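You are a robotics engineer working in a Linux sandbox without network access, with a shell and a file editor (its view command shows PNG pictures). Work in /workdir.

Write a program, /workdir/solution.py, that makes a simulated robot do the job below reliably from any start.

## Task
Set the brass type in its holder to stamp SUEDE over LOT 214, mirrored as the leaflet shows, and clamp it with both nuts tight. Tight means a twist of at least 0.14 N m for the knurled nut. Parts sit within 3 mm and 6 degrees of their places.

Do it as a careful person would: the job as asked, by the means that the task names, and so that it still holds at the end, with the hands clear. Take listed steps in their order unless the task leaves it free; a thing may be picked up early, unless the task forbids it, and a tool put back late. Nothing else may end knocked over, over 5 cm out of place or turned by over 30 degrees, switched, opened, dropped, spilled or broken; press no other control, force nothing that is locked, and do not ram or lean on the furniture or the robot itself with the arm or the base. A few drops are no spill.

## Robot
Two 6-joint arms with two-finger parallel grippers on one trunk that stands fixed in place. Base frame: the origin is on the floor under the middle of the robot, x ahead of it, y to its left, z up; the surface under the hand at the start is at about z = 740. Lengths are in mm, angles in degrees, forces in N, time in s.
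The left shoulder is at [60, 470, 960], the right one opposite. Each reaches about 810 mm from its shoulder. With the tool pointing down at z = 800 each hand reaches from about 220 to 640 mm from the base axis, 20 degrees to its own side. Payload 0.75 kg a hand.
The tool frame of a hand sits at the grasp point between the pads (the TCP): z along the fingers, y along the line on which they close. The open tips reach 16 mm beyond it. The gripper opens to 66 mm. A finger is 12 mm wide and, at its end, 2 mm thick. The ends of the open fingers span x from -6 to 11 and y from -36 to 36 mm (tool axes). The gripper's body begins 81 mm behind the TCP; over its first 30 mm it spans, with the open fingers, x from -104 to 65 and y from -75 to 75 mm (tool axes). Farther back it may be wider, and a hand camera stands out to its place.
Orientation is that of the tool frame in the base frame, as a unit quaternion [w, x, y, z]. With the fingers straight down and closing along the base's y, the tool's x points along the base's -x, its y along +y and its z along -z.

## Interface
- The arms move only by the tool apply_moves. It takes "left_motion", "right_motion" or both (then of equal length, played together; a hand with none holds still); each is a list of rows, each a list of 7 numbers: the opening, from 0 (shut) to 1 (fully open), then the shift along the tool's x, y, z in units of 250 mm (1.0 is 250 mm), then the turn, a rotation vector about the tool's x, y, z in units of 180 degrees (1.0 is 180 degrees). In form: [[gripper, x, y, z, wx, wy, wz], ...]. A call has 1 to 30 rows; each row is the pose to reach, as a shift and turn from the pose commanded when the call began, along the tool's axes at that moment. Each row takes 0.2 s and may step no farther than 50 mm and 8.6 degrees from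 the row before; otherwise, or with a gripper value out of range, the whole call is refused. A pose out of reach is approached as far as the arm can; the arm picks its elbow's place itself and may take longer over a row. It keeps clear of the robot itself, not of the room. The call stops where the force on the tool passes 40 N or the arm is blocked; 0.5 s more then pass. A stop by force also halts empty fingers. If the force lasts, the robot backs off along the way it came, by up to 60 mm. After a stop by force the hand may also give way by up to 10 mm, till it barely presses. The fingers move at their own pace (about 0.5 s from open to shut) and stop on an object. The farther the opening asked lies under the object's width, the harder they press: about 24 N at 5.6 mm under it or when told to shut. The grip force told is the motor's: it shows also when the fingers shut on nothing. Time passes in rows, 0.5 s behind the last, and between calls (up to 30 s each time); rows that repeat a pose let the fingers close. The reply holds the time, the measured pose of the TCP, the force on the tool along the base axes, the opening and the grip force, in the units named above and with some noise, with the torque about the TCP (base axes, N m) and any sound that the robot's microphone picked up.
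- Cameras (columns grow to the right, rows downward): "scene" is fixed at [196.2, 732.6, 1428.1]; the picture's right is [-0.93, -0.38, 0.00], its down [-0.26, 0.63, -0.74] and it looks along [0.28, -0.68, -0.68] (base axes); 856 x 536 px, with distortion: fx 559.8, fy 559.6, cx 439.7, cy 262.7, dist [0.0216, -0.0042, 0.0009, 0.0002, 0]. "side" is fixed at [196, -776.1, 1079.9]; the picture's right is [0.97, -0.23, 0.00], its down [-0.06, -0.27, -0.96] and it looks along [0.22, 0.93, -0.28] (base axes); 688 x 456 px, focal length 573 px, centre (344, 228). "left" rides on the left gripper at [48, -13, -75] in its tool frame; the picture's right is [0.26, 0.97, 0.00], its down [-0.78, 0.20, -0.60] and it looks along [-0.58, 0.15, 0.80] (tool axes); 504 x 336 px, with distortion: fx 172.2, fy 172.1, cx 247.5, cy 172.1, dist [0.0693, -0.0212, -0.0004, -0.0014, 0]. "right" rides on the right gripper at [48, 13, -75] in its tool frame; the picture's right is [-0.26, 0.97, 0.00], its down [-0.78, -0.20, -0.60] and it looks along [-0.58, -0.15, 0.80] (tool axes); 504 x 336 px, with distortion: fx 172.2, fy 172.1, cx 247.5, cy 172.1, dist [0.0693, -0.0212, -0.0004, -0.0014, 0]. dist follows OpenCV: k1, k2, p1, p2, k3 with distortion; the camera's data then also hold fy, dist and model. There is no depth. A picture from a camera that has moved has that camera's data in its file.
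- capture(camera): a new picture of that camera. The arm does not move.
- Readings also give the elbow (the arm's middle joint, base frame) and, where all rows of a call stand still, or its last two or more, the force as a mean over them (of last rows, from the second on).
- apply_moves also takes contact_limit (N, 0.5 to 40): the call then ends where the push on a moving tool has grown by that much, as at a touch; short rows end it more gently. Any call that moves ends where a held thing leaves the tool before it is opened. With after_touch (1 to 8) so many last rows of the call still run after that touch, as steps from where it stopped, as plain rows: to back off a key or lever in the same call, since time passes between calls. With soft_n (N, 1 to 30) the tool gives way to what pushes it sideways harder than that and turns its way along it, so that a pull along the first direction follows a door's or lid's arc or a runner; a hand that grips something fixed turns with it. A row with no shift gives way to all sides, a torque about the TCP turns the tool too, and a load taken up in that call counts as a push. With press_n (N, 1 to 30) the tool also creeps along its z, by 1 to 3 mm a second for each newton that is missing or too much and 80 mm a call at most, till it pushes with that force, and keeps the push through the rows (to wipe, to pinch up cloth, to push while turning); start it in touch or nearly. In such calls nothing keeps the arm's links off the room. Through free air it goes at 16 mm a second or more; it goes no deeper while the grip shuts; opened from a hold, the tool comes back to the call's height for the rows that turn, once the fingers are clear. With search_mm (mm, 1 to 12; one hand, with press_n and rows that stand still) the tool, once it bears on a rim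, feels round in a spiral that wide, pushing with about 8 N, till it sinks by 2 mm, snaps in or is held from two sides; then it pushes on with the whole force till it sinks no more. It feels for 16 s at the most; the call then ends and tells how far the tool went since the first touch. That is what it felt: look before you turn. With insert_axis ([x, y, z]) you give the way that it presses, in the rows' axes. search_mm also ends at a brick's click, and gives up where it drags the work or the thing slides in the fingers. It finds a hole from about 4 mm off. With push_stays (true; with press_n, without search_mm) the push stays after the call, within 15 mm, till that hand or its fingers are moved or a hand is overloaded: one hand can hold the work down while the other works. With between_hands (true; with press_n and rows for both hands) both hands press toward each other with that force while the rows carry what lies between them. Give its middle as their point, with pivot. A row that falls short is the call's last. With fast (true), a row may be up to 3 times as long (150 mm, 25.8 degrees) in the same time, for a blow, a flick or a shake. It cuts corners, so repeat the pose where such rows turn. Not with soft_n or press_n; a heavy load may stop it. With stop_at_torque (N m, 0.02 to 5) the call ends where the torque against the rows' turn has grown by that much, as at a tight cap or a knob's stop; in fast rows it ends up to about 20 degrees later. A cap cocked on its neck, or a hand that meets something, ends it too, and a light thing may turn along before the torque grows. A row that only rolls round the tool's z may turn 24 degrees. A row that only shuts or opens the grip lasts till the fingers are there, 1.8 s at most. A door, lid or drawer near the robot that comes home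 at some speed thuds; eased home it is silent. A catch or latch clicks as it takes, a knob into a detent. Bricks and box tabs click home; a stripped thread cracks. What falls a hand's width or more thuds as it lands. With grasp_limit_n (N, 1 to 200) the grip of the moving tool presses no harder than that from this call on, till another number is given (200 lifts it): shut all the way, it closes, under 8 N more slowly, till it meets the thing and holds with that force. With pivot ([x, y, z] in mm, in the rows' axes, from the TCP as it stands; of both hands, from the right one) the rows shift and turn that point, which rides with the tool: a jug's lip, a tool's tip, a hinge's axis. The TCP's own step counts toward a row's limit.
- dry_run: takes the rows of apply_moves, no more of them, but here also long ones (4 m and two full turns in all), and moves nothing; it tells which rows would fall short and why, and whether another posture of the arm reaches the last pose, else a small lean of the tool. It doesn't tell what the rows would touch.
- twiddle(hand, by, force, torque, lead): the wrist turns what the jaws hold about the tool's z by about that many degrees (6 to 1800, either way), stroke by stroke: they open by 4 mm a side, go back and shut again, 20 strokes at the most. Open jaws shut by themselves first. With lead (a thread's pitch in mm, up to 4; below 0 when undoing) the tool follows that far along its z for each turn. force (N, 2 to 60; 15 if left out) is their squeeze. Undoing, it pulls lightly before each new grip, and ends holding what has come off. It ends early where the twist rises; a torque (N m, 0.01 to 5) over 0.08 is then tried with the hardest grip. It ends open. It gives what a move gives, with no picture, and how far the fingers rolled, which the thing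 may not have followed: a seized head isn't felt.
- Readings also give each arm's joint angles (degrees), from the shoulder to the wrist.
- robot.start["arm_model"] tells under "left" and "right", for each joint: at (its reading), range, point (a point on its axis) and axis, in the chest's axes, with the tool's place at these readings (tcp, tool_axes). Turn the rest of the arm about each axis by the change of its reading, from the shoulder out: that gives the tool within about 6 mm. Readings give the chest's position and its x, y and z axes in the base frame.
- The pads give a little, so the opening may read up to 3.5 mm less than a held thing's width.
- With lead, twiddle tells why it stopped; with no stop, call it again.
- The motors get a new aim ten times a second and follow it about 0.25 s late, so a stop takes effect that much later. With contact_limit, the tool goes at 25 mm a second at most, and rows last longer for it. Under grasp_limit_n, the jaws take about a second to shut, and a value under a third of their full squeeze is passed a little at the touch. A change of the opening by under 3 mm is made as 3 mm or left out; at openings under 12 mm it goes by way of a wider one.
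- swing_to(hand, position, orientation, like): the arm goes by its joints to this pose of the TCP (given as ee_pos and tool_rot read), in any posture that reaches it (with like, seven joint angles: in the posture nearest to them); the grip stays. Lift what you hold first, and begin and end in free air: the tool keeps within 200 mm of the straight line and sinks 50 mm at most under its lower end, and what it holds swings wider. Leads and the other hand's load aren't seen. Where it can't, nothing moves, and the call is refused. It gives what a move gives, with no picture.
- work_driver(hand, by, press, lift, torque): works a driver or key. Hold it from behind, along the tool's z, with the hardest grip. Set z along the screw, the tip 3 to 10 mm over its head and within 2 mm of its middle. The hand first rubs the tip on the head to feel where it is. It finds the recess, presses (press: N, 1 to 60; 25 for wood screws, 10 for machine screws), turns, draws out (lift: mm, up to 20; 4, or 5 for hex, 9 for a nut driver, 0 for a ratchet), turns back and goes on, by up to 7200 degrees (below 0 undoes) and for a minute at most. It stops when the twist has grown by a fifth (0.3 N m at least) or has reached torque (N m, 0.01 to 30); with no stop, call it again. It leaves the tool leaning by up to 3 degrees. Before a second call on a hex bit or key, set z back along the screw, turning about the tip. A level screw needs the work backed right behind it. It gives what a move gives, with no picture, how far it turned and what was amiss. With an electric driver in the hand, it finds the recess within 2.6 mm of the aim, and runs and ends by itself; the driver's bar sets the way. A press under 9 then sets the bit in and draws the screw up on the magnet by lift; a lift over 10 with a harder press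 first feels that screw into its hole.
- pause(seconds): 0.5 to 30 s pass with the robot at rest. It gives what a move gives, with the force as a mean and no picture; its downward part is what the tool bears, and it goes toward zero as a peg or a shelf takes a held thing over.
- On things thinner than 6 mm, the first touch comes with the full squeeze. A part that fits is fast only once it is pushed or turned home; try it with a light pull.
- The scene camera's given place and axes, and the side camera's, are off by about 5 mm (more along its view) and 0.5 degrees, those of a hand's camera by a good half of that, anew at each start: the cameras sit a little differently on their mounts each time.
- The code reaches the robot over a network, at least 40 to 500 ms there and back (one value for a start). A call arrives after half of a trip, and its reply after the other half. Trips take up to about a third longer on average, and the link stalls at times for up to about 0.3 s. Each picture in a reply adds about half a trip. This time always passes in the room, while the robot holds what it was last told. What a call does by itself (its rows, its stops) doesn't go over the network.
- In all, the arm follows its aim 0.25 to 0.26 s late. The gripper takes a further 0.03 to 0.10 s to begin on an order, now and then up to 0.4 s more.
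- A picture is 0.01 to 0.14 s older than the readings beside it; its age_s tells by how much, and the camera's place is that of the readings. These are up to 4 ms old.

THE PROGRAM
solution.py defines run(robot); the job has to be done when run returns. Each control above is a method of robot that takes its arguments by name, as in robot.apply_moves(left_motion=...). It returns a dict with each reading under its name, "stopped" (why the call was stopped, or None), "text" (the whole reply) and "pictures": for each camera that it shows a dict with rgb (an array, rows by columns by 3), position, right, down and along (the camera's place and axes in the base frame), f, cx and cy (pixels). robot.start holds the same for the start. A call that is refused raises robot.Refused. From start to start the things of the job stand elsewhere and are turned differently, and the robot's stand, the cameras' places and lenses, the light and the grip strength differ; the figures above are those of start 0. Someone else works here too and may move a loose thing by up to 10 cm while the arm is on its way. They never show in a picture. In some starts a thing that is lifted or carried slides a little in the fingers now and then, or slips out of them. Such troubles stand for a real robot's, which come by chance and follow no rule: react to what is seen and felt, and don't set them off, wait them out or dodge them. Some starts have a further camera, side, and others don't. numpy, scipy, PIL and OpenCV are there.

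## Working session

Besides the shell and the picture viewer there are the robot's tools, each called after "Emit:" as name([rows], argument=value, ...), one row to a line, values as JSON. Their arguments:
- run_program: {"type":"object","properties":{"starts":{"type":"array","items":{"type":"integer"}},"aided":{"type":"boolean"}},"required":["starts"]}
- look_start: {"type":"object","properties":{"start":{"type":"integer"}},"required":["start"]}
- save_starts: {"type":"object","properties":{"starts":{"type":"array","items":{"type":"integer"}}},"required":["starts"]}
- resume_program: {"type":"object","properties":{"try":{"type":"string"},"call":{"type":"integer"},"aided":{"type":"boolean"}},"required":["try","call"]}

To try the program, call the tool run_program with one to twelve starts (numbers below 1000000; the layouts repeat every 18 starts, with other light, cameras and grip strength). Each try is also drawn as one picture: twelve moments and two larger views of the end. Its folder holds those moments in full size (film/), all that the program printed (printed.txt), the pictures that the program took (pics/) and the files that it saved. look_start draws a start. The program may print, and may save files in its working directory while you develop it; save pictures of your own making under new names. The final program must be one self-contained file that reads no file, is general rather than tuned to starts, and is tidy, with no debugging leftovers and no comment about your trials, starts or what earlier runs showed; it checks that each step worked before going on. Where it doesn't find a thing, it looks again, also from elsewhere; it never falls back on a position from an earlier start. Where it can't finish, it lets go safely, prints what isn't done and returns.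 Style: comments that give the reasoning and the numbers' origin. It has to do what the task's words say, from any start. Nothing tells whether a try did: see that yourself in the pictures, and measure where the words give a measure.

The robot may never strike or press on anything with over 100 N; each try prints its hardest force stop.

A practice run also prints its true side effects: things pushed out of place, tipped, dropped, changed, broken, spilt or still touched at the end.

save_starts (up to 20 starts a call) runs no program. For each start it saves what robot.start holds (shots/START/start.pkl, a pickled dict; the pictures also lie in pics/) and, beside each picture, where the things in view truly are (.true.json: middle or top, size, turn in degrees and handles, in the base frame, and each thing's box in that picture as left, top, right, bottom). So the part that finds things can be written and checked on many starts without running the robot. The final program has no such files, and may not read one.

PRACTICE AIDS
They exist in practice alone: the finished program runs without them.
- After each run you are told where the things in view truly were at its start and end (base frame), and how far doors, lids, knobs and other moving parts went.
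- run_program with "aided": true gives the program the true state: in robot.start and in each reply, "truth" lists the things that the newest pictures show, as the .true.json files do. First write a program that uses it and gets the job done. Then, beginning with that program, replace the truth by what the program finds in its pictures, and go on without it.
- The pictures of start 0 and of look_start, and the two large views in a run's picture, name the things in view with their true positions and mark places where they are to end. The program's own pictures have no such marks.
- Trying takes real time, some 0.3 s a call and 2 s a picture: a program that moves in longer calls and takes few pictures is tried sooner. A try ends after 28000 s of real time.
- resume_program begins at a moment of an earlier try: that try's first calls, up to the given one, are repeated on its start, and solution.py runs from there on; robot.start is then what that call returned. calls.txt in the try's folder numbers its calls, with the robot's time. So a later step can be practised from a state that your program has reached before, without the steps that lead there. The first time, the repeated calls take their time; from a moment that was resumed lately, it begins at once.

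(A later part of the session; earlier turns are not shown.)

```bash
cd /workdir && cat src/60_bench.py
```

```text
# ---------------------------------------------------------------- moving about and looking

TRAVEL_Z = MAT_Z + 50       # 8 mm over the tallest thing: type set in the holder
STOCK = {"bar": 1, "nut": 2, "type": 13, "spacer": 1}       # 11 sorts for the job and 2 spares
# Scores of an outline's fit: the right one gets 0.4 to 0.7, chance edges get up to 0.4.
SURE, DOUBTFUL = 0.42, 0.27


class Bench:
    """Both arms and what is known of the things on the table."""

    def __init__(self, robot):
        self.robot = robot
        self.arms = [Arm(robot, "left"), Arm(robot, "right")]
        self.layout = self.holder = self.rest = None
        self.loose = []         # types, spacer, bar and nuts that lie about
        self.fitted = []        # what is in or on the holder
        self.active = None      # the one arm that is not parked
        self.held = None        # what it holds, posed in its tool frame
        self.origin = None      # the tool's pose when it took that
        self.astray = []        # things that have to be looked for
        self.random = np.random.default_rng(0)

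    # ---- keeping clear

    def obstacles(self, skip=()):
        things = [*self.layout.fixtures, self.holder, self.rest, *self.loose, *self.fitted]
        return [thing for thing in things if thing and thing not in skip]

    def room(self, poses, gap, skip=(), load=None):
        """The least clearance (mm, up to 20) of the hand and its load at each of the tool poses."""
        local, extra = hand_points(gap)
        if load is not None:
            local, extra = np.vstack([local, load]), np.r_[extra, np.zeros(len(load))]
        poses = np.reshape(poses, (-1, 4, 4))
        points = local @ poses[:, :3, :3].transpose(0, 2, 1) + poses[:, None, :3, 3]
        least = (points[..., 2] - extra).min(1) - MAT_Z
        low, high = points.min((0, 1)), points.max((0, 1))
        for thing in self.obstacles(skip):
            a, b = thing.corners.min(0) - 26, thing.corners.max(0) + 26
            if (a < high).all() and (b > low).all():
                rows, columns = np.nonzero(((points > a) & (points < b)).all(-1))
                np.minimum.at(least, rows, thing.distance(points[rows, columns]) - extra[columns])
        return np.minimum(least, 20)

    def grounds(self, xy):
        """The heights on which something at about xy may rest."""
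        board, holder = self.layout.inside_board(xy), -self.holder.beside(xy)
        return ([MAT_Z] * int(max(board, holder) < 12) + [BOARD_TOP] * int(board > -12)
                + [HOLDER_TOP] * int(holder > -8) + [HOLDER_TOP - POCKET_DEPTH] * int(holder > 8))

    def resting_poses(self, thing, ups):
        """Poses with room for a thing and the fingers, closest together where both arms reach."""
        plan = Plan(self.layout.low + 35, self.layout.high - 35, 8.0)
        free = np.min([other.beside(plan.xy) for other in self.obstacles([thing]) if other.name != "board"], 0) > 32
        depth = self.layout.inside_board(plan.xy)
        reach = np.max([norm(plan.xy - arm.shoulder[:2], axis=-1) for arm in self.arms], 0)
        half, poses = 72 if thing.name == "bar" else 1, []
        for degrees in range(0, 360, 20 if thing.name == "nut" else 30):
            outline = rectangle(-half, half, -1, 1) @ about(Z, degrees)[:2, :2].T
            fits = np.any([plan.mean_over(np.float32(free & level), outline) > 0.99
                           for level in (depth < -30, depth > 22)], 0)
            xy = plan.xy[fits][np.argsort(reach[fits])]
            for spacing in range(50, 122, 6):
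                if len(xy):
                    poses += [resting(thing.shape, up, xy[0], self.grounds(xy[0])[0], degrees) for up in ups]
                    xy = xy[norm(xy - xy[0], axis=1) > spacing]
        return poses

    def load_points(self):
        return self.held and apply(self.held.T, self.held.shape.marks[::3, :3])

    def lowest(self, poses, gap):
        """The height of the lowest point of the hand and its load."""
        points = np.vstack([hand_points(gap)[0]] + ([self.load_points()] if self.held else []))
        return (poses[..., 2, :3] @ points.T).min(-1) + poses[..., 2, 3]

    def hover(self, arm, T, gap=OPEN):
        """The pose over T from which the hand may travel; at the end of its reach, further in."""
        height = max(TRAVEL_Z + 5 - self.lowest(T, gap), 0)
        inward = unit((arm.shoulder - T[:3, 3]) * [1, 1, 0])
        tops = [shifted(T, height * (Z + slope * inward)) for slope in (0, 0.15, 0.3, 0.6, 1)]
        return max(tops, key=lambda top: min(arm.slack(top) - min(arm.slack(T), 0), -2))

    def rise(self, **options):
        arm = self.active
        for _ in range(3):
            if self.lowest(arm.tool, arm.gap) > TRAVEL_Z:
                return
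            arm.line(self.hover(arm, arm.tool, arm.gap), **options)
        raise Trouble(f"the {arm.name} hand does not come clear")

    def use(self, arm):
        if self.active not in (None, arm):
            self.park(self.active)
        self.active = arm

    def park(self, arm):
        """Out to its own side, clear of the other arm and of the job."""
        goal = pose([270, arm.side * 410, 930], DOWN)
        if self.layout:
            self.travel(arm, goal, OPEN, ease=False)
        else:
            arm.swing(arm.joints_for(goal), OPEN, ease=False)
        self.active = None

    def travel(self, arm, goal, opening=None, ease=True):
        """Goes to a pose in free air by the lowest clear way, so that a slipping load falls little."""
        self.use(arm)
        self.rise()
        load, gap, start = self.load_points(), max(arm.gap, opening or 0), arm.tool
        ends = np.array([start, goal])
        margin = min(self.room(ends, gap, load=load).min() - 1, 8)
        floor = min(self.lowest(ends, gap).min() - 0.5, TRAVEL_Z)
        least = min(arm.slack(ends).min(), 0) - 2
        # Beside the leaflet the way in and out is along x, and the wrist has room to turn only
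        # in front of the shoulder.
        home = arm.joints_for(pose([340, arm.side * 330, 930], DOWN))
        for by_home, back_a, back_b, lift in sorted(
                itertools.product((0, 1), (0, 70, 160), (0, 70, 160), (0, 15, 35, 70, 120)),
                key=lambda way: np.dot(way, [400, 1, 1, 2])):
            A, B = shifted(start, [-back_a, 0, lift]), shifted(goal, [-back_b, 0, lift])
            if min(arm.slack(A), arm.slack(B)) < least:
                continue
            stops = [arm.joints_for(A), arm.joints_for(B)]
            stops[1:1] = [np.r_[home[:5], q[5]] for q in stops] * by_home
            legs = [arm.swing_path(*pair) for pair in zip(stops, stops[1:])]
            path = np.vstack([arm.line_path(start, A, 30)] * bool(lift or back_a) + legs
                             + [arm.line_path(B, goal, 25)] * bool(lift or back_b))
            if np.isnan(path).any():
                continue
            poses = np.array([arm.tool_at(q) for q in path])
            if (arm.slack(poses).min() > least and self.lowest(poses, gap).min() > floor
                    and self.room(poses, gap, load=load).min() > margin):
                return arm.follow(path, opening, ease)
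        raise Trouble("no clear way for the arm")

    # ---- pictures

    def look_at(self, target, distance=110, earlier=()):
        """A picture of a point from about that far, from another side than the earlier views."""
        count, options = 1500, []
        for arm in self.arms:
            uniform = self.random.uniform
            R = Rotation.from_euler("zyz", np.c_[uniform(-180, 180, count), uniform(0, 42, count),
                                                 uniform(-180, 180, count)], True).as_matrix() @ DOWN
            # The fingers hide the picture's lower half.
            ray = np.c_[uniform(-0.5, 0.5, count), uniform(-0.62, -0.3, count), np.ones(count)]
            ray = np.einsum("nij,nj->ni", R @ arm.camera[:3, :3], unit(ray))
            far = distance * uniform(1, 2, count)
            poses = np.tile(np.eye(4), (count, 1, 1))
            poses[:, :3, :3], poses[:, :3, 3] = R, target - ray * far[:, None] - R @ arm.camera[:3, 3]
            cost = (1.5 * far / distance + 6 * (ray[:, 2] + 0.85) ** 2 + 0.5 * (arm is not self.active)
                    + 0.3 * abs(arm.joints_for(poses) - arm.q).max(1))
            for view in earlier:
                cost += 2 * np.exp(-np.sum((ray - unit(target - view.eye)) ** 2, 1) / 0.3)
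            usable = (arm.slack(poses) > 3) & (poses[:, 2, 3] > TRAVEL_Z + 18) & (ray[:, 2] < -0.55)
            options += [(cost[k], arm, poses[k]) for k in np.flatnonzero(usable)]
        for _, arm, T in sorted(options, key=lambda option: option[0])[:300]:
            if self.lowest(T, OPEN) > TRAVEL_Z + 5 and self.room(T, OPEN) > 9:
                self.travel(arm, T, OPEN)
                return arm.look()
        if distance > 400:
            raise Trouble("no place to look from")
        return self.look_at(target, 1.3 * distance, earlier)

    def look_round(self, target, distance, count, views=()):
        views = list(views)
        for _ in range(count):
            views.append(self.look_at(target, distance, views))
        return views

    def mat_middle(self):
        """Roughly where the mat lies sideways, from the first pictures."""
        ys = []
        for arm in self.arms:
            view = View(self.robot.start["pictures"][arm.name], arm.gains)
            pixels = np.argwhere(view.classes["mat"])[::20, ::-1]
            if len(pixels):
                rays = unit(view.rays(pixels)) @ view.T[:3, :3].T
                rays = rays[rays[:, 2] < -0.4]
                ys.extend(view.eye[1] + rays[:, 1] * (MAT_Z - view.eye[2]) / rays[:, 2])
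        return np.percentile(ys, [1, 99]).mean() if ys else 0.0

    def sweep(self, arm, middle):
        """Pictures of an arm's half of the mat; the turns of the wrist also calibrate the arm."""
        self.use(arm)
        views = []
        for x, out, z, spin, lean in ((340, 330, 890, 0, 0), (390, 300, 880, 25, 25), (420, 250, 870, 100, 0),
                                      (350, 190, 880, -20, 0), (400, 150, 890, -35, 25), (330, 40, 880, 20, 0),
                                      (400, 30, 900, 0, 25), (410, 140, 870, -90, 10), (420, 320, 870, -140, 0)):
            T = pose([x, middle + arm.side * out, z], about(Z, spin * arm.side) @ about(Y, -lean) @ DOWN)
            for _ in range(14):
                if arm.slack(T) > 1:
                    arm.swing(arm.joints_for(T), OPEN, ease=False)
                    views.append(arm.look())
                    break
                T = shifted(T, 15 * unit((arm.shoulder - T[:3, 3]) * [1, 1, 0]))
        if len(arm.sightings) < 4:
            raise Trouble(f"the {arm.name} camera cannot make out the mat's grid")
        for view in views:
            arm.place(view)
        return views

    def survey(self):
        """Calibrates the arms, maps the table and takes stock."""
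        left, right = self.arms
        middle = self.mat_middle()
        for arm in self.arms:
            arm.resync()
        self.park(right)
        first = self.sweep(left, middle)
        right.fit[13:15] = left.fit[13:15]
        second = self.sweep(right, middle)
        self.agree(first, second)
        views = first + second
        self.layout = Layout(views)
        for y in (self.layout.low[1] + 90, self.layout.high[1] - 90):       # beside the leaflet
            views.append(self.look_at(np.array([self.layout.high[0] - 130, y, MAT_Z]), 190))
        self.holder = self.layout.find_holder(views) or self.layout.find_holder(self.look_everywhere())
        if not self.holder:
            raise Trouble("the holder is not in view")
        self.loose = []
        for kind in STOCK:
            self.take_stock(views, kind)

    def look_everywhere(self):
        """Pictures of the whole mat, from other places each time."""
        (x0, y0), (x1, y1) = self.layout.low, self.layout.high
        targets = [(x, y) for y in np.linspace(y0 + 70, y1 - 70, 4) for x in (x0 + 80, self.layout.front[0, 3] - 70)]
        targets = [(x1 - 130, y0 + 90), *targets, (x1 - 130, y1 - 90)]
        return [self.look_at(np.array([*xy, MAT_Z]), 170) for xy in targets]

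    def agree(self, first, second):
        """The grid repeats every 50 mm: shifts the right arm's frame to where both see the same."""
        eyes = np.array([view.eye[:2] for view in first + second]).mean(0)
        plan = Plan(eyes - [100, 250], eyes + [300, 250], 5.0)
        a, b = ([plan.painted(views, name, MAT_Z + 10) for name in ("wood", "red", "gold", "blue")]
                for views in (first, second))
        steps = max(itertools.product((-1, 0, 1), repeat=2),
                    key=lambda s: np.sum(a * np.roll(b, (10 * s[1], 10 * s[0]), (1, 2))))
        self.arms[1].fit[13:15] += 50 * np.array(steps)
        for view in second:
            self.arms[1].place(view)

    # ---- taking stock

    def read_upright(self, views, xy):
        thing = max((read_face(views, pose([*xy, ground + 13]), range(0, 360, 10), FLAT)
                     for ground in self.grounds(xy)), key=lambda thing: thing.score)
        # A tilted face may pass for another glyph, but then the body's edges do not fit.
        edges = refine(views, thing.shape, thing.T, FLAT, (2,))[1]
        return thing if thing.score > 0.9 and edges > SURE else None

    def recognise(self, views, kind, xy):
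        """What the views show of that kind near xy, or None."""
        thing = kind == "type" and self.read_upright(views, xy)
        if thing:
            return thing
        thing = find_posture(views, kind, xy, self.grounds(xy))
        if kind == "type":
            read = read_face(views, thing.T, (0, 180), (2, 2, 2, 5, 5, 5))
            if read.score > 0.85:
                return read
        apart = all(other.distance(thing.at) > 0 for other in self.obstacles(self.loose + self.fitted))
        return thing if thing.score > DOUBTFUL and apart and looks_like(views, thing) else None

    def inspect(self, kind, xy):
        """Looks closely, from further sides as long as there is doubt."""
        views = []
        for count in (2, 1, 1):
            views = self.look_round(np.array([*xy, MAT_Z + 14]), 110, count, views)
            thing = self.recognise(views, kind, xy)
            if thing and (thing.score > 0.9 or (len(views) > 2 and thing.score > SURE)):
                break
        return thing

    def note(self, thing):
        """Adds a thing to the stock, in place of what was thought to be there and of its own old entry."""
        self.loose = [other for other in self.loose if norm(other.at - thing.at) > 11]
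        alike = [other for other in self.loose if other.name == thing.name != "type"]
        if alike and len(alike) >= (2 if thing.name in ("E", "nut") else 1):
            self.loose.remove(min(alike, key=lambda other: norm(other.at - thing.at)))
        self.loose.append(thing)

    def take_stock(self, views, kind, near=None):
        """Adds what is lacking of a kind, from all over the table or from round a point."""
        if kind == "bar":
            bar = self.layout.find_bar(views)
            if bar:
                self.note(bar)
                if abs(bar.at[2] - BAR_ON_REST) < 3:
                    self.rest = Thing("rest", bar.T)
            return
        plan = Plan(self.layout.low - [30, 80], self.layout.high + [0, 80], 2.0)
        free = self.layout.workspace(plan, 45)
        distance = np.full(free.shape, 99) if near is None else norm(plan.xy - near, axis=-1)
        for thing in filter(None, (self.holder, self.rest)):    # they mirror other things' colours
            free &= (thing.beside(plan.xy) > 5) | (distance < 45)
        free &= distance < 130

        def painted(material, z):
            return plan.painted(views, material, MAT_Z + z, self.layout.leaflet)

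        if kind == "type":
            spots = plan.spots([(painted("gold", 12) + painted("brass", 12)) / 2], free, 0.1)
        elif kind == "nut":
            spots = plan.spots([painted("steel", z) for z in (7, 17)], free, 0.15)
        else:
            spots = plan.spots([painted("grey", z) for z in (9, 20, 30)], free, 0.06)
        spots = [xy for xy in spots if self.unclaimed(xy)][:self.lacking(kind) + 7]
        if near is not None:
            spots = spots[:3] + [near]
        for xy in spots if kind == "type" else []:
            close = sorted(views, key=lambda view: norm(view.eye - [*xy, MAT_Z]))
            close = [view for view in close if view.sees(view.pixels([[*xy, MAT_Z + 20]]))[0]][:4]
            thing = close and self.unclaimed(xy) and self.read_upright(close, xy)
            if thing:
                self.note(thing)
        doubtful = []
        for xy in spots:
            thing = self.lacking(kind) > 0 and self.unclaimed(xy) and self.inspect(kind, xy)
            say('  spot', kind, xy, thing and (thing.name, thing.at, round(tilt(thing.T)), round(thing.score, 2)))  # DEV
            if thing:
                (self.note if thing.score > SURE else doubtful.append)(thing)
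        for thing in sorted(doubtful, key=lambda thing: -thing.score):
            if self.lacking(kind) > 0 and self.unclaimed(thing.at[:2]):
                self.note(thing)

    def search(self, thing):
        """Looks for a thing within the 10 cm by which it may have been moved or have fallen."""
        self.loose, self.fitted = ([other for other in things if other is not thing]
                                   for things in (self.loose, self.fitted))
        views = self.look_round(np.array([*thing.at[:2], MAT_Z]), 160, 3)
        if thing is not self.holder:
            return self.take_stock(views, thing.kind, thing.at[:2])
        found = self.layout.find_holder(views) or self.layout.find_holder(self.look_everywhere())
        if not found:
            raise Lost(thing)
        self.move_holder(found.T)

    def search_everywhere(self, kind):
        self.loose = [thing for thing in self.loose if thing.kind != kind]
        self.take_stock(self.look_everywhere(), kind)

    def move_holder(self, T):
        for thing in self.fitted:
            thing.T = T @ inv(self.holder.T) @ thing.T
        self.holder.T = T

    def unclaimed(self, xy):
        return all(thing.beside(xy) > 5 for thing in self.loose) and all(
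            thing.beside(xy) > 0 for thing in self.fitted)

    def lacking(self, kind):
        return STOCK[kind] - sum(thing.kind == kind for thing in self.loose + self.fitted)
```

```bash
cd /workdir && cat src/65_plan.py src/70_handle.py
```

```text
# ---------------------------------------------------------------- planning how to move a thing

LEANS = np.arange(0, 360, 7.5)      # the directions of approach about a line of closing
APPROACH, RELEASE = 12.0, 7.0       # how much wider than a thing the fingers come and go
EXTRA_MOVE = 3.0                    # the cost of a move; a lean of 30 degrees costs 1
# Places of the fingertips against the middle of a pinch: to the side of it, and past it.
FINGERTIPS = np.array(list(itertools.product(PAD_X / 2 * np.arange(-3, 4), (0,), (4.5, 3.2, 2, 0.5, -1))))
LOOSE_HOLD = (FINGERTIPS[:, 0] / 8) ** 2 + ((4.5 - FINGERTIPS[:, 2]) / 6) ** 2


def bar_pinches(along, most_roll):
    """Across the bar. Up to the 13 degrees of its section's diagonal, it stays as the pads meet it."""
    lines = [about(X, roll) @ Y * s for roll in range(-most_roll, most_roll + 1, 5) for s in (1, -1)]
    return [(line, along * X, abs(line) @ [0, BAR_WIDTH, BAR_HEIGHT], 20 * abs(line[2])) for line in lines]


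def pinches(thing):
    """Where the pads may take a thing: line of closing, middle (in its own axes), width, cost."""
    if thing.name == "nut":
        return [(about(Z, a) @ Y, 0 * Z, NUT, 0) for a in range(0, 360, 20)]
    if thing.name == "bar":
        return bar_pinches(0, 10)
    (foot, body), top = thing.shape.parts, 10 if thing.name == "spacer" else FACE
    middle, width = Z * (body.z0 + body.z1) / 2, 2 * body.outline[1, 0] + 0.4
    holds = [(Y, middle, BODY, 0), (X, middle, width, 0)]
    if tilt(thing.T) > 60:          # a pad on the face is a last resort
        holds.append((Z, Z * (foot.z0 + top) / 2, top - foot.z0, 9))
    return [(s * line, *rest) for line, *rest in holds for s in (1, -1)]


def rough_pinches(thing):
    """Askew or off the middle: good enough to bring a thing nearer, but not to fit it."""
    if thing.name == "bar":
        return [hold for along in (0, 35, -35) for hold in bar_pinches(along, 30)]
    up, corners, holds = thing.T[2, :3], thing.shape.parts[-1].corners, []
    spins = (0,) if thing.name == "nut" else (-28, -14, 0, 14, 28)
    for (line, middle, width, cost), spin, roll in itertools.product(pinches(thing), spins, (-24, -12, 0, 12, 24)):
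        skew = about(up, spin) @ about(unit(np.cross(up, line)), roll) @ line
        holds.append((skew, middle, width + np.ptp(corners @ skew) - np.ptp(corners @ line),
                      cost + (spin / 20) ** 2 + (roll / 12) ** 2))
    return holds


def from_above(line):
    """The tool's axes for closing along a line, with the fingers as steep as they can be."""
    side = X if abs(line[2]) == 1 else unit(np.cross(Z, line))
    return np.array([side, line, np.cross(side, line)]).T


class Move(NamedTuple):
    """An arm takes a thing at the tool pose `grasp` and brings it to `target`."""

    arm: Arm
    grasp: np.ndarray       # in the thing's axes, like the pinch's line and middle
    line: np.ndarray
    middle: np.ndarray
    width: float
    target: np.ndarray
    rest: np.ndarray        # where the thing comes to rest from there
    final: bool
    rough: bool = False


class Planner:
    """The cheapest chain of moves that takes a thing to one of its goals.

    Far places can be reached only with a leaning hand, and a piece that lies on its side must
    be stood up, so a thing may have to be put down on a free spot and taken anew. The states
    are its present pose, the goals and a set of such resting poses; a grip joins two states if
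    it is within reach at both. Clearances are checked only along the best chain.
    """

    def __init__(self, bench, thing, holds, goals, rests=(), lean_cost=1.0):
        self.bench, self.thing = bench, thing
        self.states = np.array([thing.T, *goals, *rests])
        self.final = np.isin(np.arange(len(self.states)), 1 + np.arange(len(goals)))
        self.grips = [(arm, pose(middle, from_above(line) @ about(Y, lean)), width, cost)
                      for arm in bench.arms for line, middle, width, cost in holds for lean in LEANS]
        self.frames = np.array([grip[1] for grip in self.grips])
        self.checked = {}

        level = self.costs()
        self.take = level + [cost + 0.2 * (arm is not bench.active) for arm, _, _, cost in self.grips]
        self.put, self.tip = level.copy(), np.zeros(level.shape)
        # Put down tipped about the line of closing, it falls onto its base, if that leaves
        # 8 degrees to toppling. The tool then stands as for a neighbouring lean.
        size = np.ptp(thing.shape.corners, axis=0)
        limit = deg(np.arctan2(np.where(abs(self.frames[:, 1, 1]) > 0.5, size[0], size[1]), size[2])) - 8
        for steps in () if thing.name == "bar" else range(-6, 7):
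            cost = np.roll(level.reshape(-1, len(LEANS)), -steps, 1).reshape(level.shape) + abs(steps) / 2
            better = (cost < self.put) & (abs(steps) * LEANS[1] <= limit) & ~self.final[:, None]
            self.tip[better], self.put[better] = steps * LEANS[1], cost[better]
        self.put[0] = np.inf
        self.put[self.final] *= lean_cost
        if not goals:                   # it is only to be stood up, anywhere
            self.final[1:] = self.states[1:, 2, 2] > 0.99

    def costs(self):
        """For each state and grip: the tool's lean, the nearness of limits, and a stretched
        elbow, with which the arm scatters most."""
        T = self.states[:, None] @ (self.frames @ pose([-PAD_X, 0, 3 - TIP]))
        cost = np.full(T.shape[:2], np.inf)
        for arm in self.bench.arms:
            steep = (T[..., 2, 2] < -np.cos(rad(53))) & [grip[0] is arm for grip in self.grips]
            low = T[steep]
            slack = arm.slack(np.array([low, pose(45 * Z) @ low, low @ pose(-45 * Z)])).min(0)
            palm = (low[:, 2, :3] @ PALM_CORNERS.T).min(1) + low[:, 2, 3] - MAT_Z
            lean = deg(np.arccos(-low[:, 2, 2].clip(-1, 1)))
            stretch = ramp(deg(arm.joints_for(low)[:, 2]), 65, 29)
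            cost[steep] = np.where((slack > 0) & (palm > 7), (lean / 30) ** 2 + ramp(slack, 10, 0)
                                   + 2 * ramp(palm, 25, 7) + 2 * stretch ** 2, np.inf)
        return cost

    def to_go(self):
        """The cost from each state to a goal, and from holding each grip; by value iteration."""
        to_go = np.where(self.final, 0, np.inf)
        for _ in range(5):
            holding = (self.put + to_go[:, None]).min(0)
            to_go = np.where(self.final, 0, (self.take + holding).min(1) + EXTRA_MOVE)
        return to_go, holding

    def best_chain(self):
        """(from, grip, to) for each move; empty if there is none."""
        to_go, holding = self.to_go()
        chain, state = [], 0
        while np.isfinite(to_go[0]) and not self.final[state]:
            grip = np.argmin(self.take[state] + holding)
            chain.append((state, grip, np.argmin(self.put[:, grip] + to_go)))
            state = chain[-1][2]
        return chain

    def target(self, state, grip):
        T, corners = self.states[state], self.thing.shape.corners
        R = about((T @ self.frames[grip])[:3, 1], self.tip[state, grip]) @ T[:3, :3]
        lift = (corners @ T[2, :3]).min() - (corners @ R[2]).min()
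        if self.thing.name == "bar":    # held askew, it has one finger under it
            lift += BAR_WIDTH * abs(self.frames[grip][2, 1])
        return pose(T[:3, 3] + lift * Z, R)

    def grasps(self, grip):
        """The tool's poses in the thing's axes for each of the fingertips' places."""
        frame = self.frames[grip]
        grasps = frame @ [pose(place - [PAD_X, 0, TIP]) for place in FINGERTIPS]
        if self.thing.name == "bar":
            # No finger fits between bar and type, so the tips go no deeper than its underside.
            # Held off its middle it droops, so what touches it is centred.
            pads = apply(grasps[0], finger_points(self.grips[grip][2], range(12))[:, :, ::2].reshape(2, -1, 3))
            deeper = frame[:3, 2] * (pads[..., 2].min(1).max() + BAR_HEIGHT / 2 - 0.3) / -frame[2, 2]
            touching = (pads + deeper)[abs(pads[..., 2] + deeper[2]) < BAR_HEIGHT / 2]
            grasps = pose(deeper + X * (frame[0, 3] - touching[:, 0].mean())) @ grasps
        return grasps

    def crowding(self, taking, state, grip):
        """What each place of the fingertips costs at one end of a move; the best is charged once."""
        if (taking, state, grip) not in self.checked:
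            width, grasps = self.grips[grip][2], self.grasps(grip)
            poses = (self.states[state] if taking else self.target(state, grip)) @ grasps
            wide = width + (APPROACH if taking else RELEASE)
            if self.thing.name == "bar":
                usable = (FINGERTIPS[:, 0] == 0) & (FINGERTIPS[:, 2] > 3)
            elif self.thing.name == "nut":          # on the wrist's axis
                usable = (FINGERTIPS[:, 0] == PAD_X) & (FINGERTIPS[:, 2] > 0)
            else:                                   # off the piece's own foot
                fingers = finger_points(width + 3, range(0, 24, 2)).reshape(-1, 3)
                usable = np.array([self.thing.shape.distance(apply(T, fingers)).min() > 1.4 for T in grasps])
            room = np.where(usable, 20.0, 0)
            # The open hand comes and goes along its fingers, the loaded one straight up and down.
            for height, (way, gap) in itertools.product((0, 7, 18, 35), ((-poses[0, :3, 2], wide), (Z, width - 1))):
                if (room > 0.6).any():
                    raised = pose(way * height) @ poses[room > 0.6]
                    room[room > 0.6] = np.minimum(room[room > 0.6], self.bench.room(raised, gap, [self.thing]))
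            cost = np.where(room > 0.6, 2 * ramp(room, 3, 0) ** 2, np.inf) + LOOSE_HOLD
            (self.take if taking else self.put)[state, grip] += max(cost.min() - 0.3, 0)
            self.checked[taking, state, grip] = cost
        return self.checked[taking, state, grip]

    def first_move(self):
        """None if there is no way."""
        while len(self.checked) < 1500:
            chain, known = self.best_chain(), len(self.checked)
            if not chain:
                break
            costs = [self.crowding(True, start, grip) + self.crowding(False, end, grip)
                     for start, grip, end in chain]
            blocked = [link for link, cost in zip(chain, costs) if np.isinf(cost.min())]
            if len(self.checked) == known and blocked:      # each end is free, but not for one hold
                self.put[blocked[0][2], blocked[0][1]] = np.inf
            elif len(self.checked) == known:
                _, grip, end = chain[0]
                arm, frame, width, _ = self.grips[grip]
                return Move(arm, self.grasps(grip)[costs[0].argmin()], frame[:3, 1], frame[:3, 3], width,
                            self.target(end, grip), self.states[end], self.final[end])
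        return None


# ---------------------------------------------------------------- taking and putting down

class Handler(Bench):
    """Moves loose things, checking by picture and by the fingers' gap at each step."""

    def screened(self, view, subject):
        """The view without the load and the small things that may stand before the subject."""
        things = [thing for thing in self.loose + self.fitted if thing is not subject]
        if subject.name not in ("holder", "bar"):
            things = [thing for thing in things if thing.name != "bar"
                      and norm(thing.at - view.eye) < norm(subject.at - view.eye)]
        if self.held:
            things.append(self.held.moved(view.arm.tool))
        return view.without([solid for thing in things for solid in thing.solids])

    def confirm(self, view, thing):
        """Sharpens a thing's pose from a close picture, and reads a type that has been stood up."""
        views = [self.screened(view, thing)]
        level = tilt(thing.T) < 3
        if thing.kind == "type" and level:
            unread = thing.name == "type"
            seen = read_face(views, thing.T, (-10, 0, 10) + (170, 180, 190) * unread, FLAT)
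            T, there = seen.T, seen.score > 0.85 if unread else seen.score > 0.8 and seen.name == thing.name
            score = seen.score  # DEV
            if there:
                thing.name, thing.shape = seen.name, seen.shape
        else:
            # From one start alone, the outline may lock onto a neighbouring parallel edge.
            steps = (0,) if thing.name == "bar" else (0, -7, 7)
            fits = [refine(views, thing.shape, shifted(thing.T, [x, y, 0]),
                           FLAT if level else (3, 3, 0.3, 2, 2, 6), axes=np.eye(3))
                    for x, y in itertools.product(steps, repeat=2)]
            T, score = max(fits, key=lambda fit: fit[1] - 0.005 * norm((fit[0] - thing.T)[:3, 3]))
            there = score > 0.58 or (score > 0.25 and looks_like(views, Thing(thing.name, T, thing.shape)))
        say('  confirm', thing.name, (T - thing.T)[:3, 3], round(score, 2), there, truth_miss(self, thing.name, T))  # DEV
        if thing.name == "bar":         # this one view hardly shows where it lies lengthwise
            slid = (inv(thing.T) @ T)[0, 3]
            T, there = T @ pose(-slid * X), there and abs(slid) < 2.5
        if not there:
            raise Lost(thing)
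        thing.T = T

    def grasp(self, thing, move):
        """Shuts the fingers on a thing and returns its pose in the tool frame; None, with the
        hand still open, if it lies otherwise than planned."""
        arm, planned = move.arm, thing.T
        self.travel(arm, self.hover(arm, thing.T @ move.grasp @ pose(-30 * Z)), move.width + APPROACH)
        self.confirm(arm.look(), thing)
        if norm((thing.T - planned)[:3, 3]) > 3 or angle(thing.T, planned) > 4 and thing.kind != "nut":
            return None
        if thing.kind == "nut":         # its turn about its own axis means nothing
            thing.T = pose(thing.at, planned[:3, :3])
        goal = thing.T @ move.grasp
        arm.approach(goal @ pose(-2 * Z), -30 * goal[:3, 2], learning=0.5)
        if norm((arm.tool - goal)[:3, 3]) > 8:
            raise Lost(thing)
        arm.settle(goal, -6 * goal[:3, 2], 1.2, 0.7 if thing.name == "bar" else 1.2)
        arm.grip(0)
        say('  grasp', thing.name, arm.name, 'lean', round(180 - tilt(arm.tool)), 'width', move.width, 'gap', arm.gap, 'final', move.final, (inv(goal) @ arm.tool)[:3, 3])  # DEV
        if not (2 if move.rough else move.width - 4.5) < arm.gap < move.width + 1.5:
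            raise Lost(thing)

        # The pads centre the thing and turn it flat to them.
        T = inv(arm.tool) @ thing.T
        R = turn(np.cross(T[:3, :3] @ move.line, Y))
        T = pose(PAD_X * X + TIP * Z, R) @ pose(-PAD_X * X - TIP * Z) @ T
        return shifted(T, -apply(T, move.middle)[1] * Y)

    def plan(self, thing, goals, lean_cost=1.0):
        """The next move toward one of the goals; with none, toward standing anywhere."""
        ups = [Z, -Z] if thing.name == "nut" or tilt(thing.T) > 135 else [Z]
        if thing.name not in ("nut", "bar") and tilt(thing.T) > 20:
            side = resting_ups(thing.shape)[2]
            ups += [X, -X, side, side * [1, -1, 1]]
        rests = np.reshape(self.resting_poses(thing, ups), (-1, 4, 4))
        planner = Planner(self, thing, pinches(thing), goals, rests, lean_cost)
        move = planner.first_move()
        if move:
            return move
        # No square grip can take it: it is first hauled, lying as it does, to a better place.
        up = max(ups, key=lambda up: up @ thing.T[2, :3])
        to_go = np.where(rests[:, 2, :3] @ up > 0.99, planner.to_go()[0][1 + len(goals):], np.inf)
        best = [rests[k] for k in np.argsort(to_go)[:50] if np.isfinite(to_go[k])]
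        move = best and Planner(self, thing, rough_pinches(thing), best).first_move()
        if move:
            return move._replace(final=False, rough=True)
        raise Lost(thing, "cannot be taken where it lies")

    def fetch(self, thing, goals, lean_cost=1.0):
        """Brings a thing into the hand, in a grip that suits one of its goals; returns that move."""
        for _ in range(8):
            move = self.plan(thing, goals, lean_cost)
            T = self.grasp(thing, move)
            if T is not None:
                self.loose.remove(thing)
                self.held, self.origin = Thing(thing.name, T, thing.shape), move.arm.tool
                if not move.rough:
                    self.check_load(move.arm.look(), lifted=False)
                self.rise()
                if move.final:
                    return move
                thing = self.put_down(move)
        raise Trouble(f"the {thing.name} does not come to lie well")

    def check_load(self, view, lifted=True):
        """Measures the load's place in the fingers.

        This view can hardly tell sideways from downward. So a picture before the lift settles
        the one, and later pictures show how far the load has slid down.
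        """
        tool, held = view.arm.tool, self.held
        if view.arm.gap < 6:
            raise Trouble(f"the {held.name} has slipped or turned in the fingers")
        axes, before = from_above(tool[:3, 1]), tool @ held.T

        def fit(freedom, slide=0, reaches=(6, 5, 4, 3, 2, 2)):
            return refine([view], held.shape, shifted(before, -slide * Z), freedom, reaches, axes)

        if held.name == "bar":          # it may droop, and nothing shows a shift along it
            T, score = fit((0.02, 0.7, 0.5, 3, 8, 1), reaches=(9, 6, 5, 4, 3, 2, 2))
        else:
            T, score = fit((1, 0.7, 0.2, 0.5, 0.3, 0.5))
            if lifted:
                fits = [fit((0.03, 0.7, 2, 0.5, 0.3, 0.5), slide) for slide in (0, 3, 6)]
                slid = max(fits, key=lambda found: found[1] + 0.1 * (found is fits[0]))
                say('  slide', np.array([[(before - f[0])[2, 3], f[1]] for f in fits]).ravel(), round(score, 2))  # DEV
                if (before - slid[0])[2, 3] > 1.8 and slid[1] > score - 0.1:
                    T, score = slid
        say('  load', held.name, (T - before)[:3, 3] @ axes, deg(turn_of((inv(tool) @ T)[:3, :3] @ held.T[:3, :3].T)), round(score, 2), 'gap', view.arm.gap, truth_miss(self, held.name, T))  # DEV
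        view.meta['load'] = held.name, held.T  # DEV
        if score < 0.25 or norm((T - before)[:3, 3]) > 4.5:
            raise Trouble(f"the {held.name} does not sit well in the fingers")
        held.T = inv(tool) @ T

    def let_go(self):
        """Opens the hand and draws it back. Returns the load, if any, as it was let go."""
        arm = self.active
        if not arm:
            return None
        if arm.opening == 0:
            arm.grip(arm.gap + RELEASE + 1)
        thing, self.held = self.held and self.held.moved(arm.tool), None
        back = arm.tool @ pose(-30 * Z)
        if arm.slack(back) > -4 and self.room(back, arm.gap) > min(self.room(arm.tool, arm.gap), 3):
            arm.nudge(back, 10)
        self.rise(learning=0)
        return thing

    def lower(self, goal):
        """Sets the load down, aiming a little too low so that it surely touches."""
        arm = self.active
        arm.approach(shifted(goal, -1.5 * Z), 12 * Z)
        if (arm.tool - goal)[2, 3] > 1.5:
            arm.nudge(shifted(arm.tool, -3 * Z))

    def put_down(self, move):
        arm = move.arm
        self.travel(arm, self.hover(arm, move.target @ inv(self.held.T), arm.gap))
        if not move.rough:              # else it may well have turned in the pads
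            self.check_load(arm.look())
        self.lower(move.target @ inv(self.held.T))
        thing = self.let_go()
        # If it was tipped, it has fallen over the edge on which it stood.
        heights = thing.corners[:, 2]
        edge = thing.shape.corners[heights < heights.min() + 3].mean(0)
        xy = (apply(thing.T, edge) - move.rest[:3, :3] @ edge)[:2]
        thing.T = pose([*xy, move.rest[2, 3]], move.rest[:3, :3])
        self.loose.append(thing)
        self.confirm(arm.look(), thing)
        return thing

    def check_holder(self, views):
        """Follows the holder, which may have shifted, and all that is in it."""
        views = [self.screened(view, self.holder) for view in views]
        T, score = refine(views, self.holder.shape, self.holder.T, FLAT)
        say('  holder', (T - self.holder.T)[:2, 3], round(yaw(T @ inv(self.holder.T)), 2), round(score, 2), [view.located is not None for view in views])  # DEV
        if score < 0.25:
            raise Lost(self.holder)
        self.move_holder(T)

    def recover(self):
        """Brings the hand into free air, open and empty; a load goes back to where it was taken."""
        arm = self.active
        if not arm:
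            return
        if self.held and arm.gap > 2 and arm.opening == 0:
            self.rise(learning=0)
            arm.resync()
            self.travel(arm, self.hover(arm, self.origin, arm.gap))
            self.lower(shifted(self.origin, Z))
        if self.held:
            self.astray.append(self.held.moved(arm.tool))
        self.let_go()
        arm.resync()

    def stand_back(self):
        self.recover()
        self.use(None)

    def insist(self, step, *details):
        """Runs a step again after each trouble, having looked anew for what went astray."""
        trouble = None
        for _ in range(8):
            try:
                if trouble:
                    self.recover()
                while self.astray:
                    self.search(self.astray.pop())
                return step(*details)
            except (Trouble, self.robot.Refused) as error:
                say('TROUBLE', error)  # DEV
                trouble = str(error)
                if isinstance(error, Lost):
                    self.astray.append(error.thing)
        raise Trouble(trouble)
```

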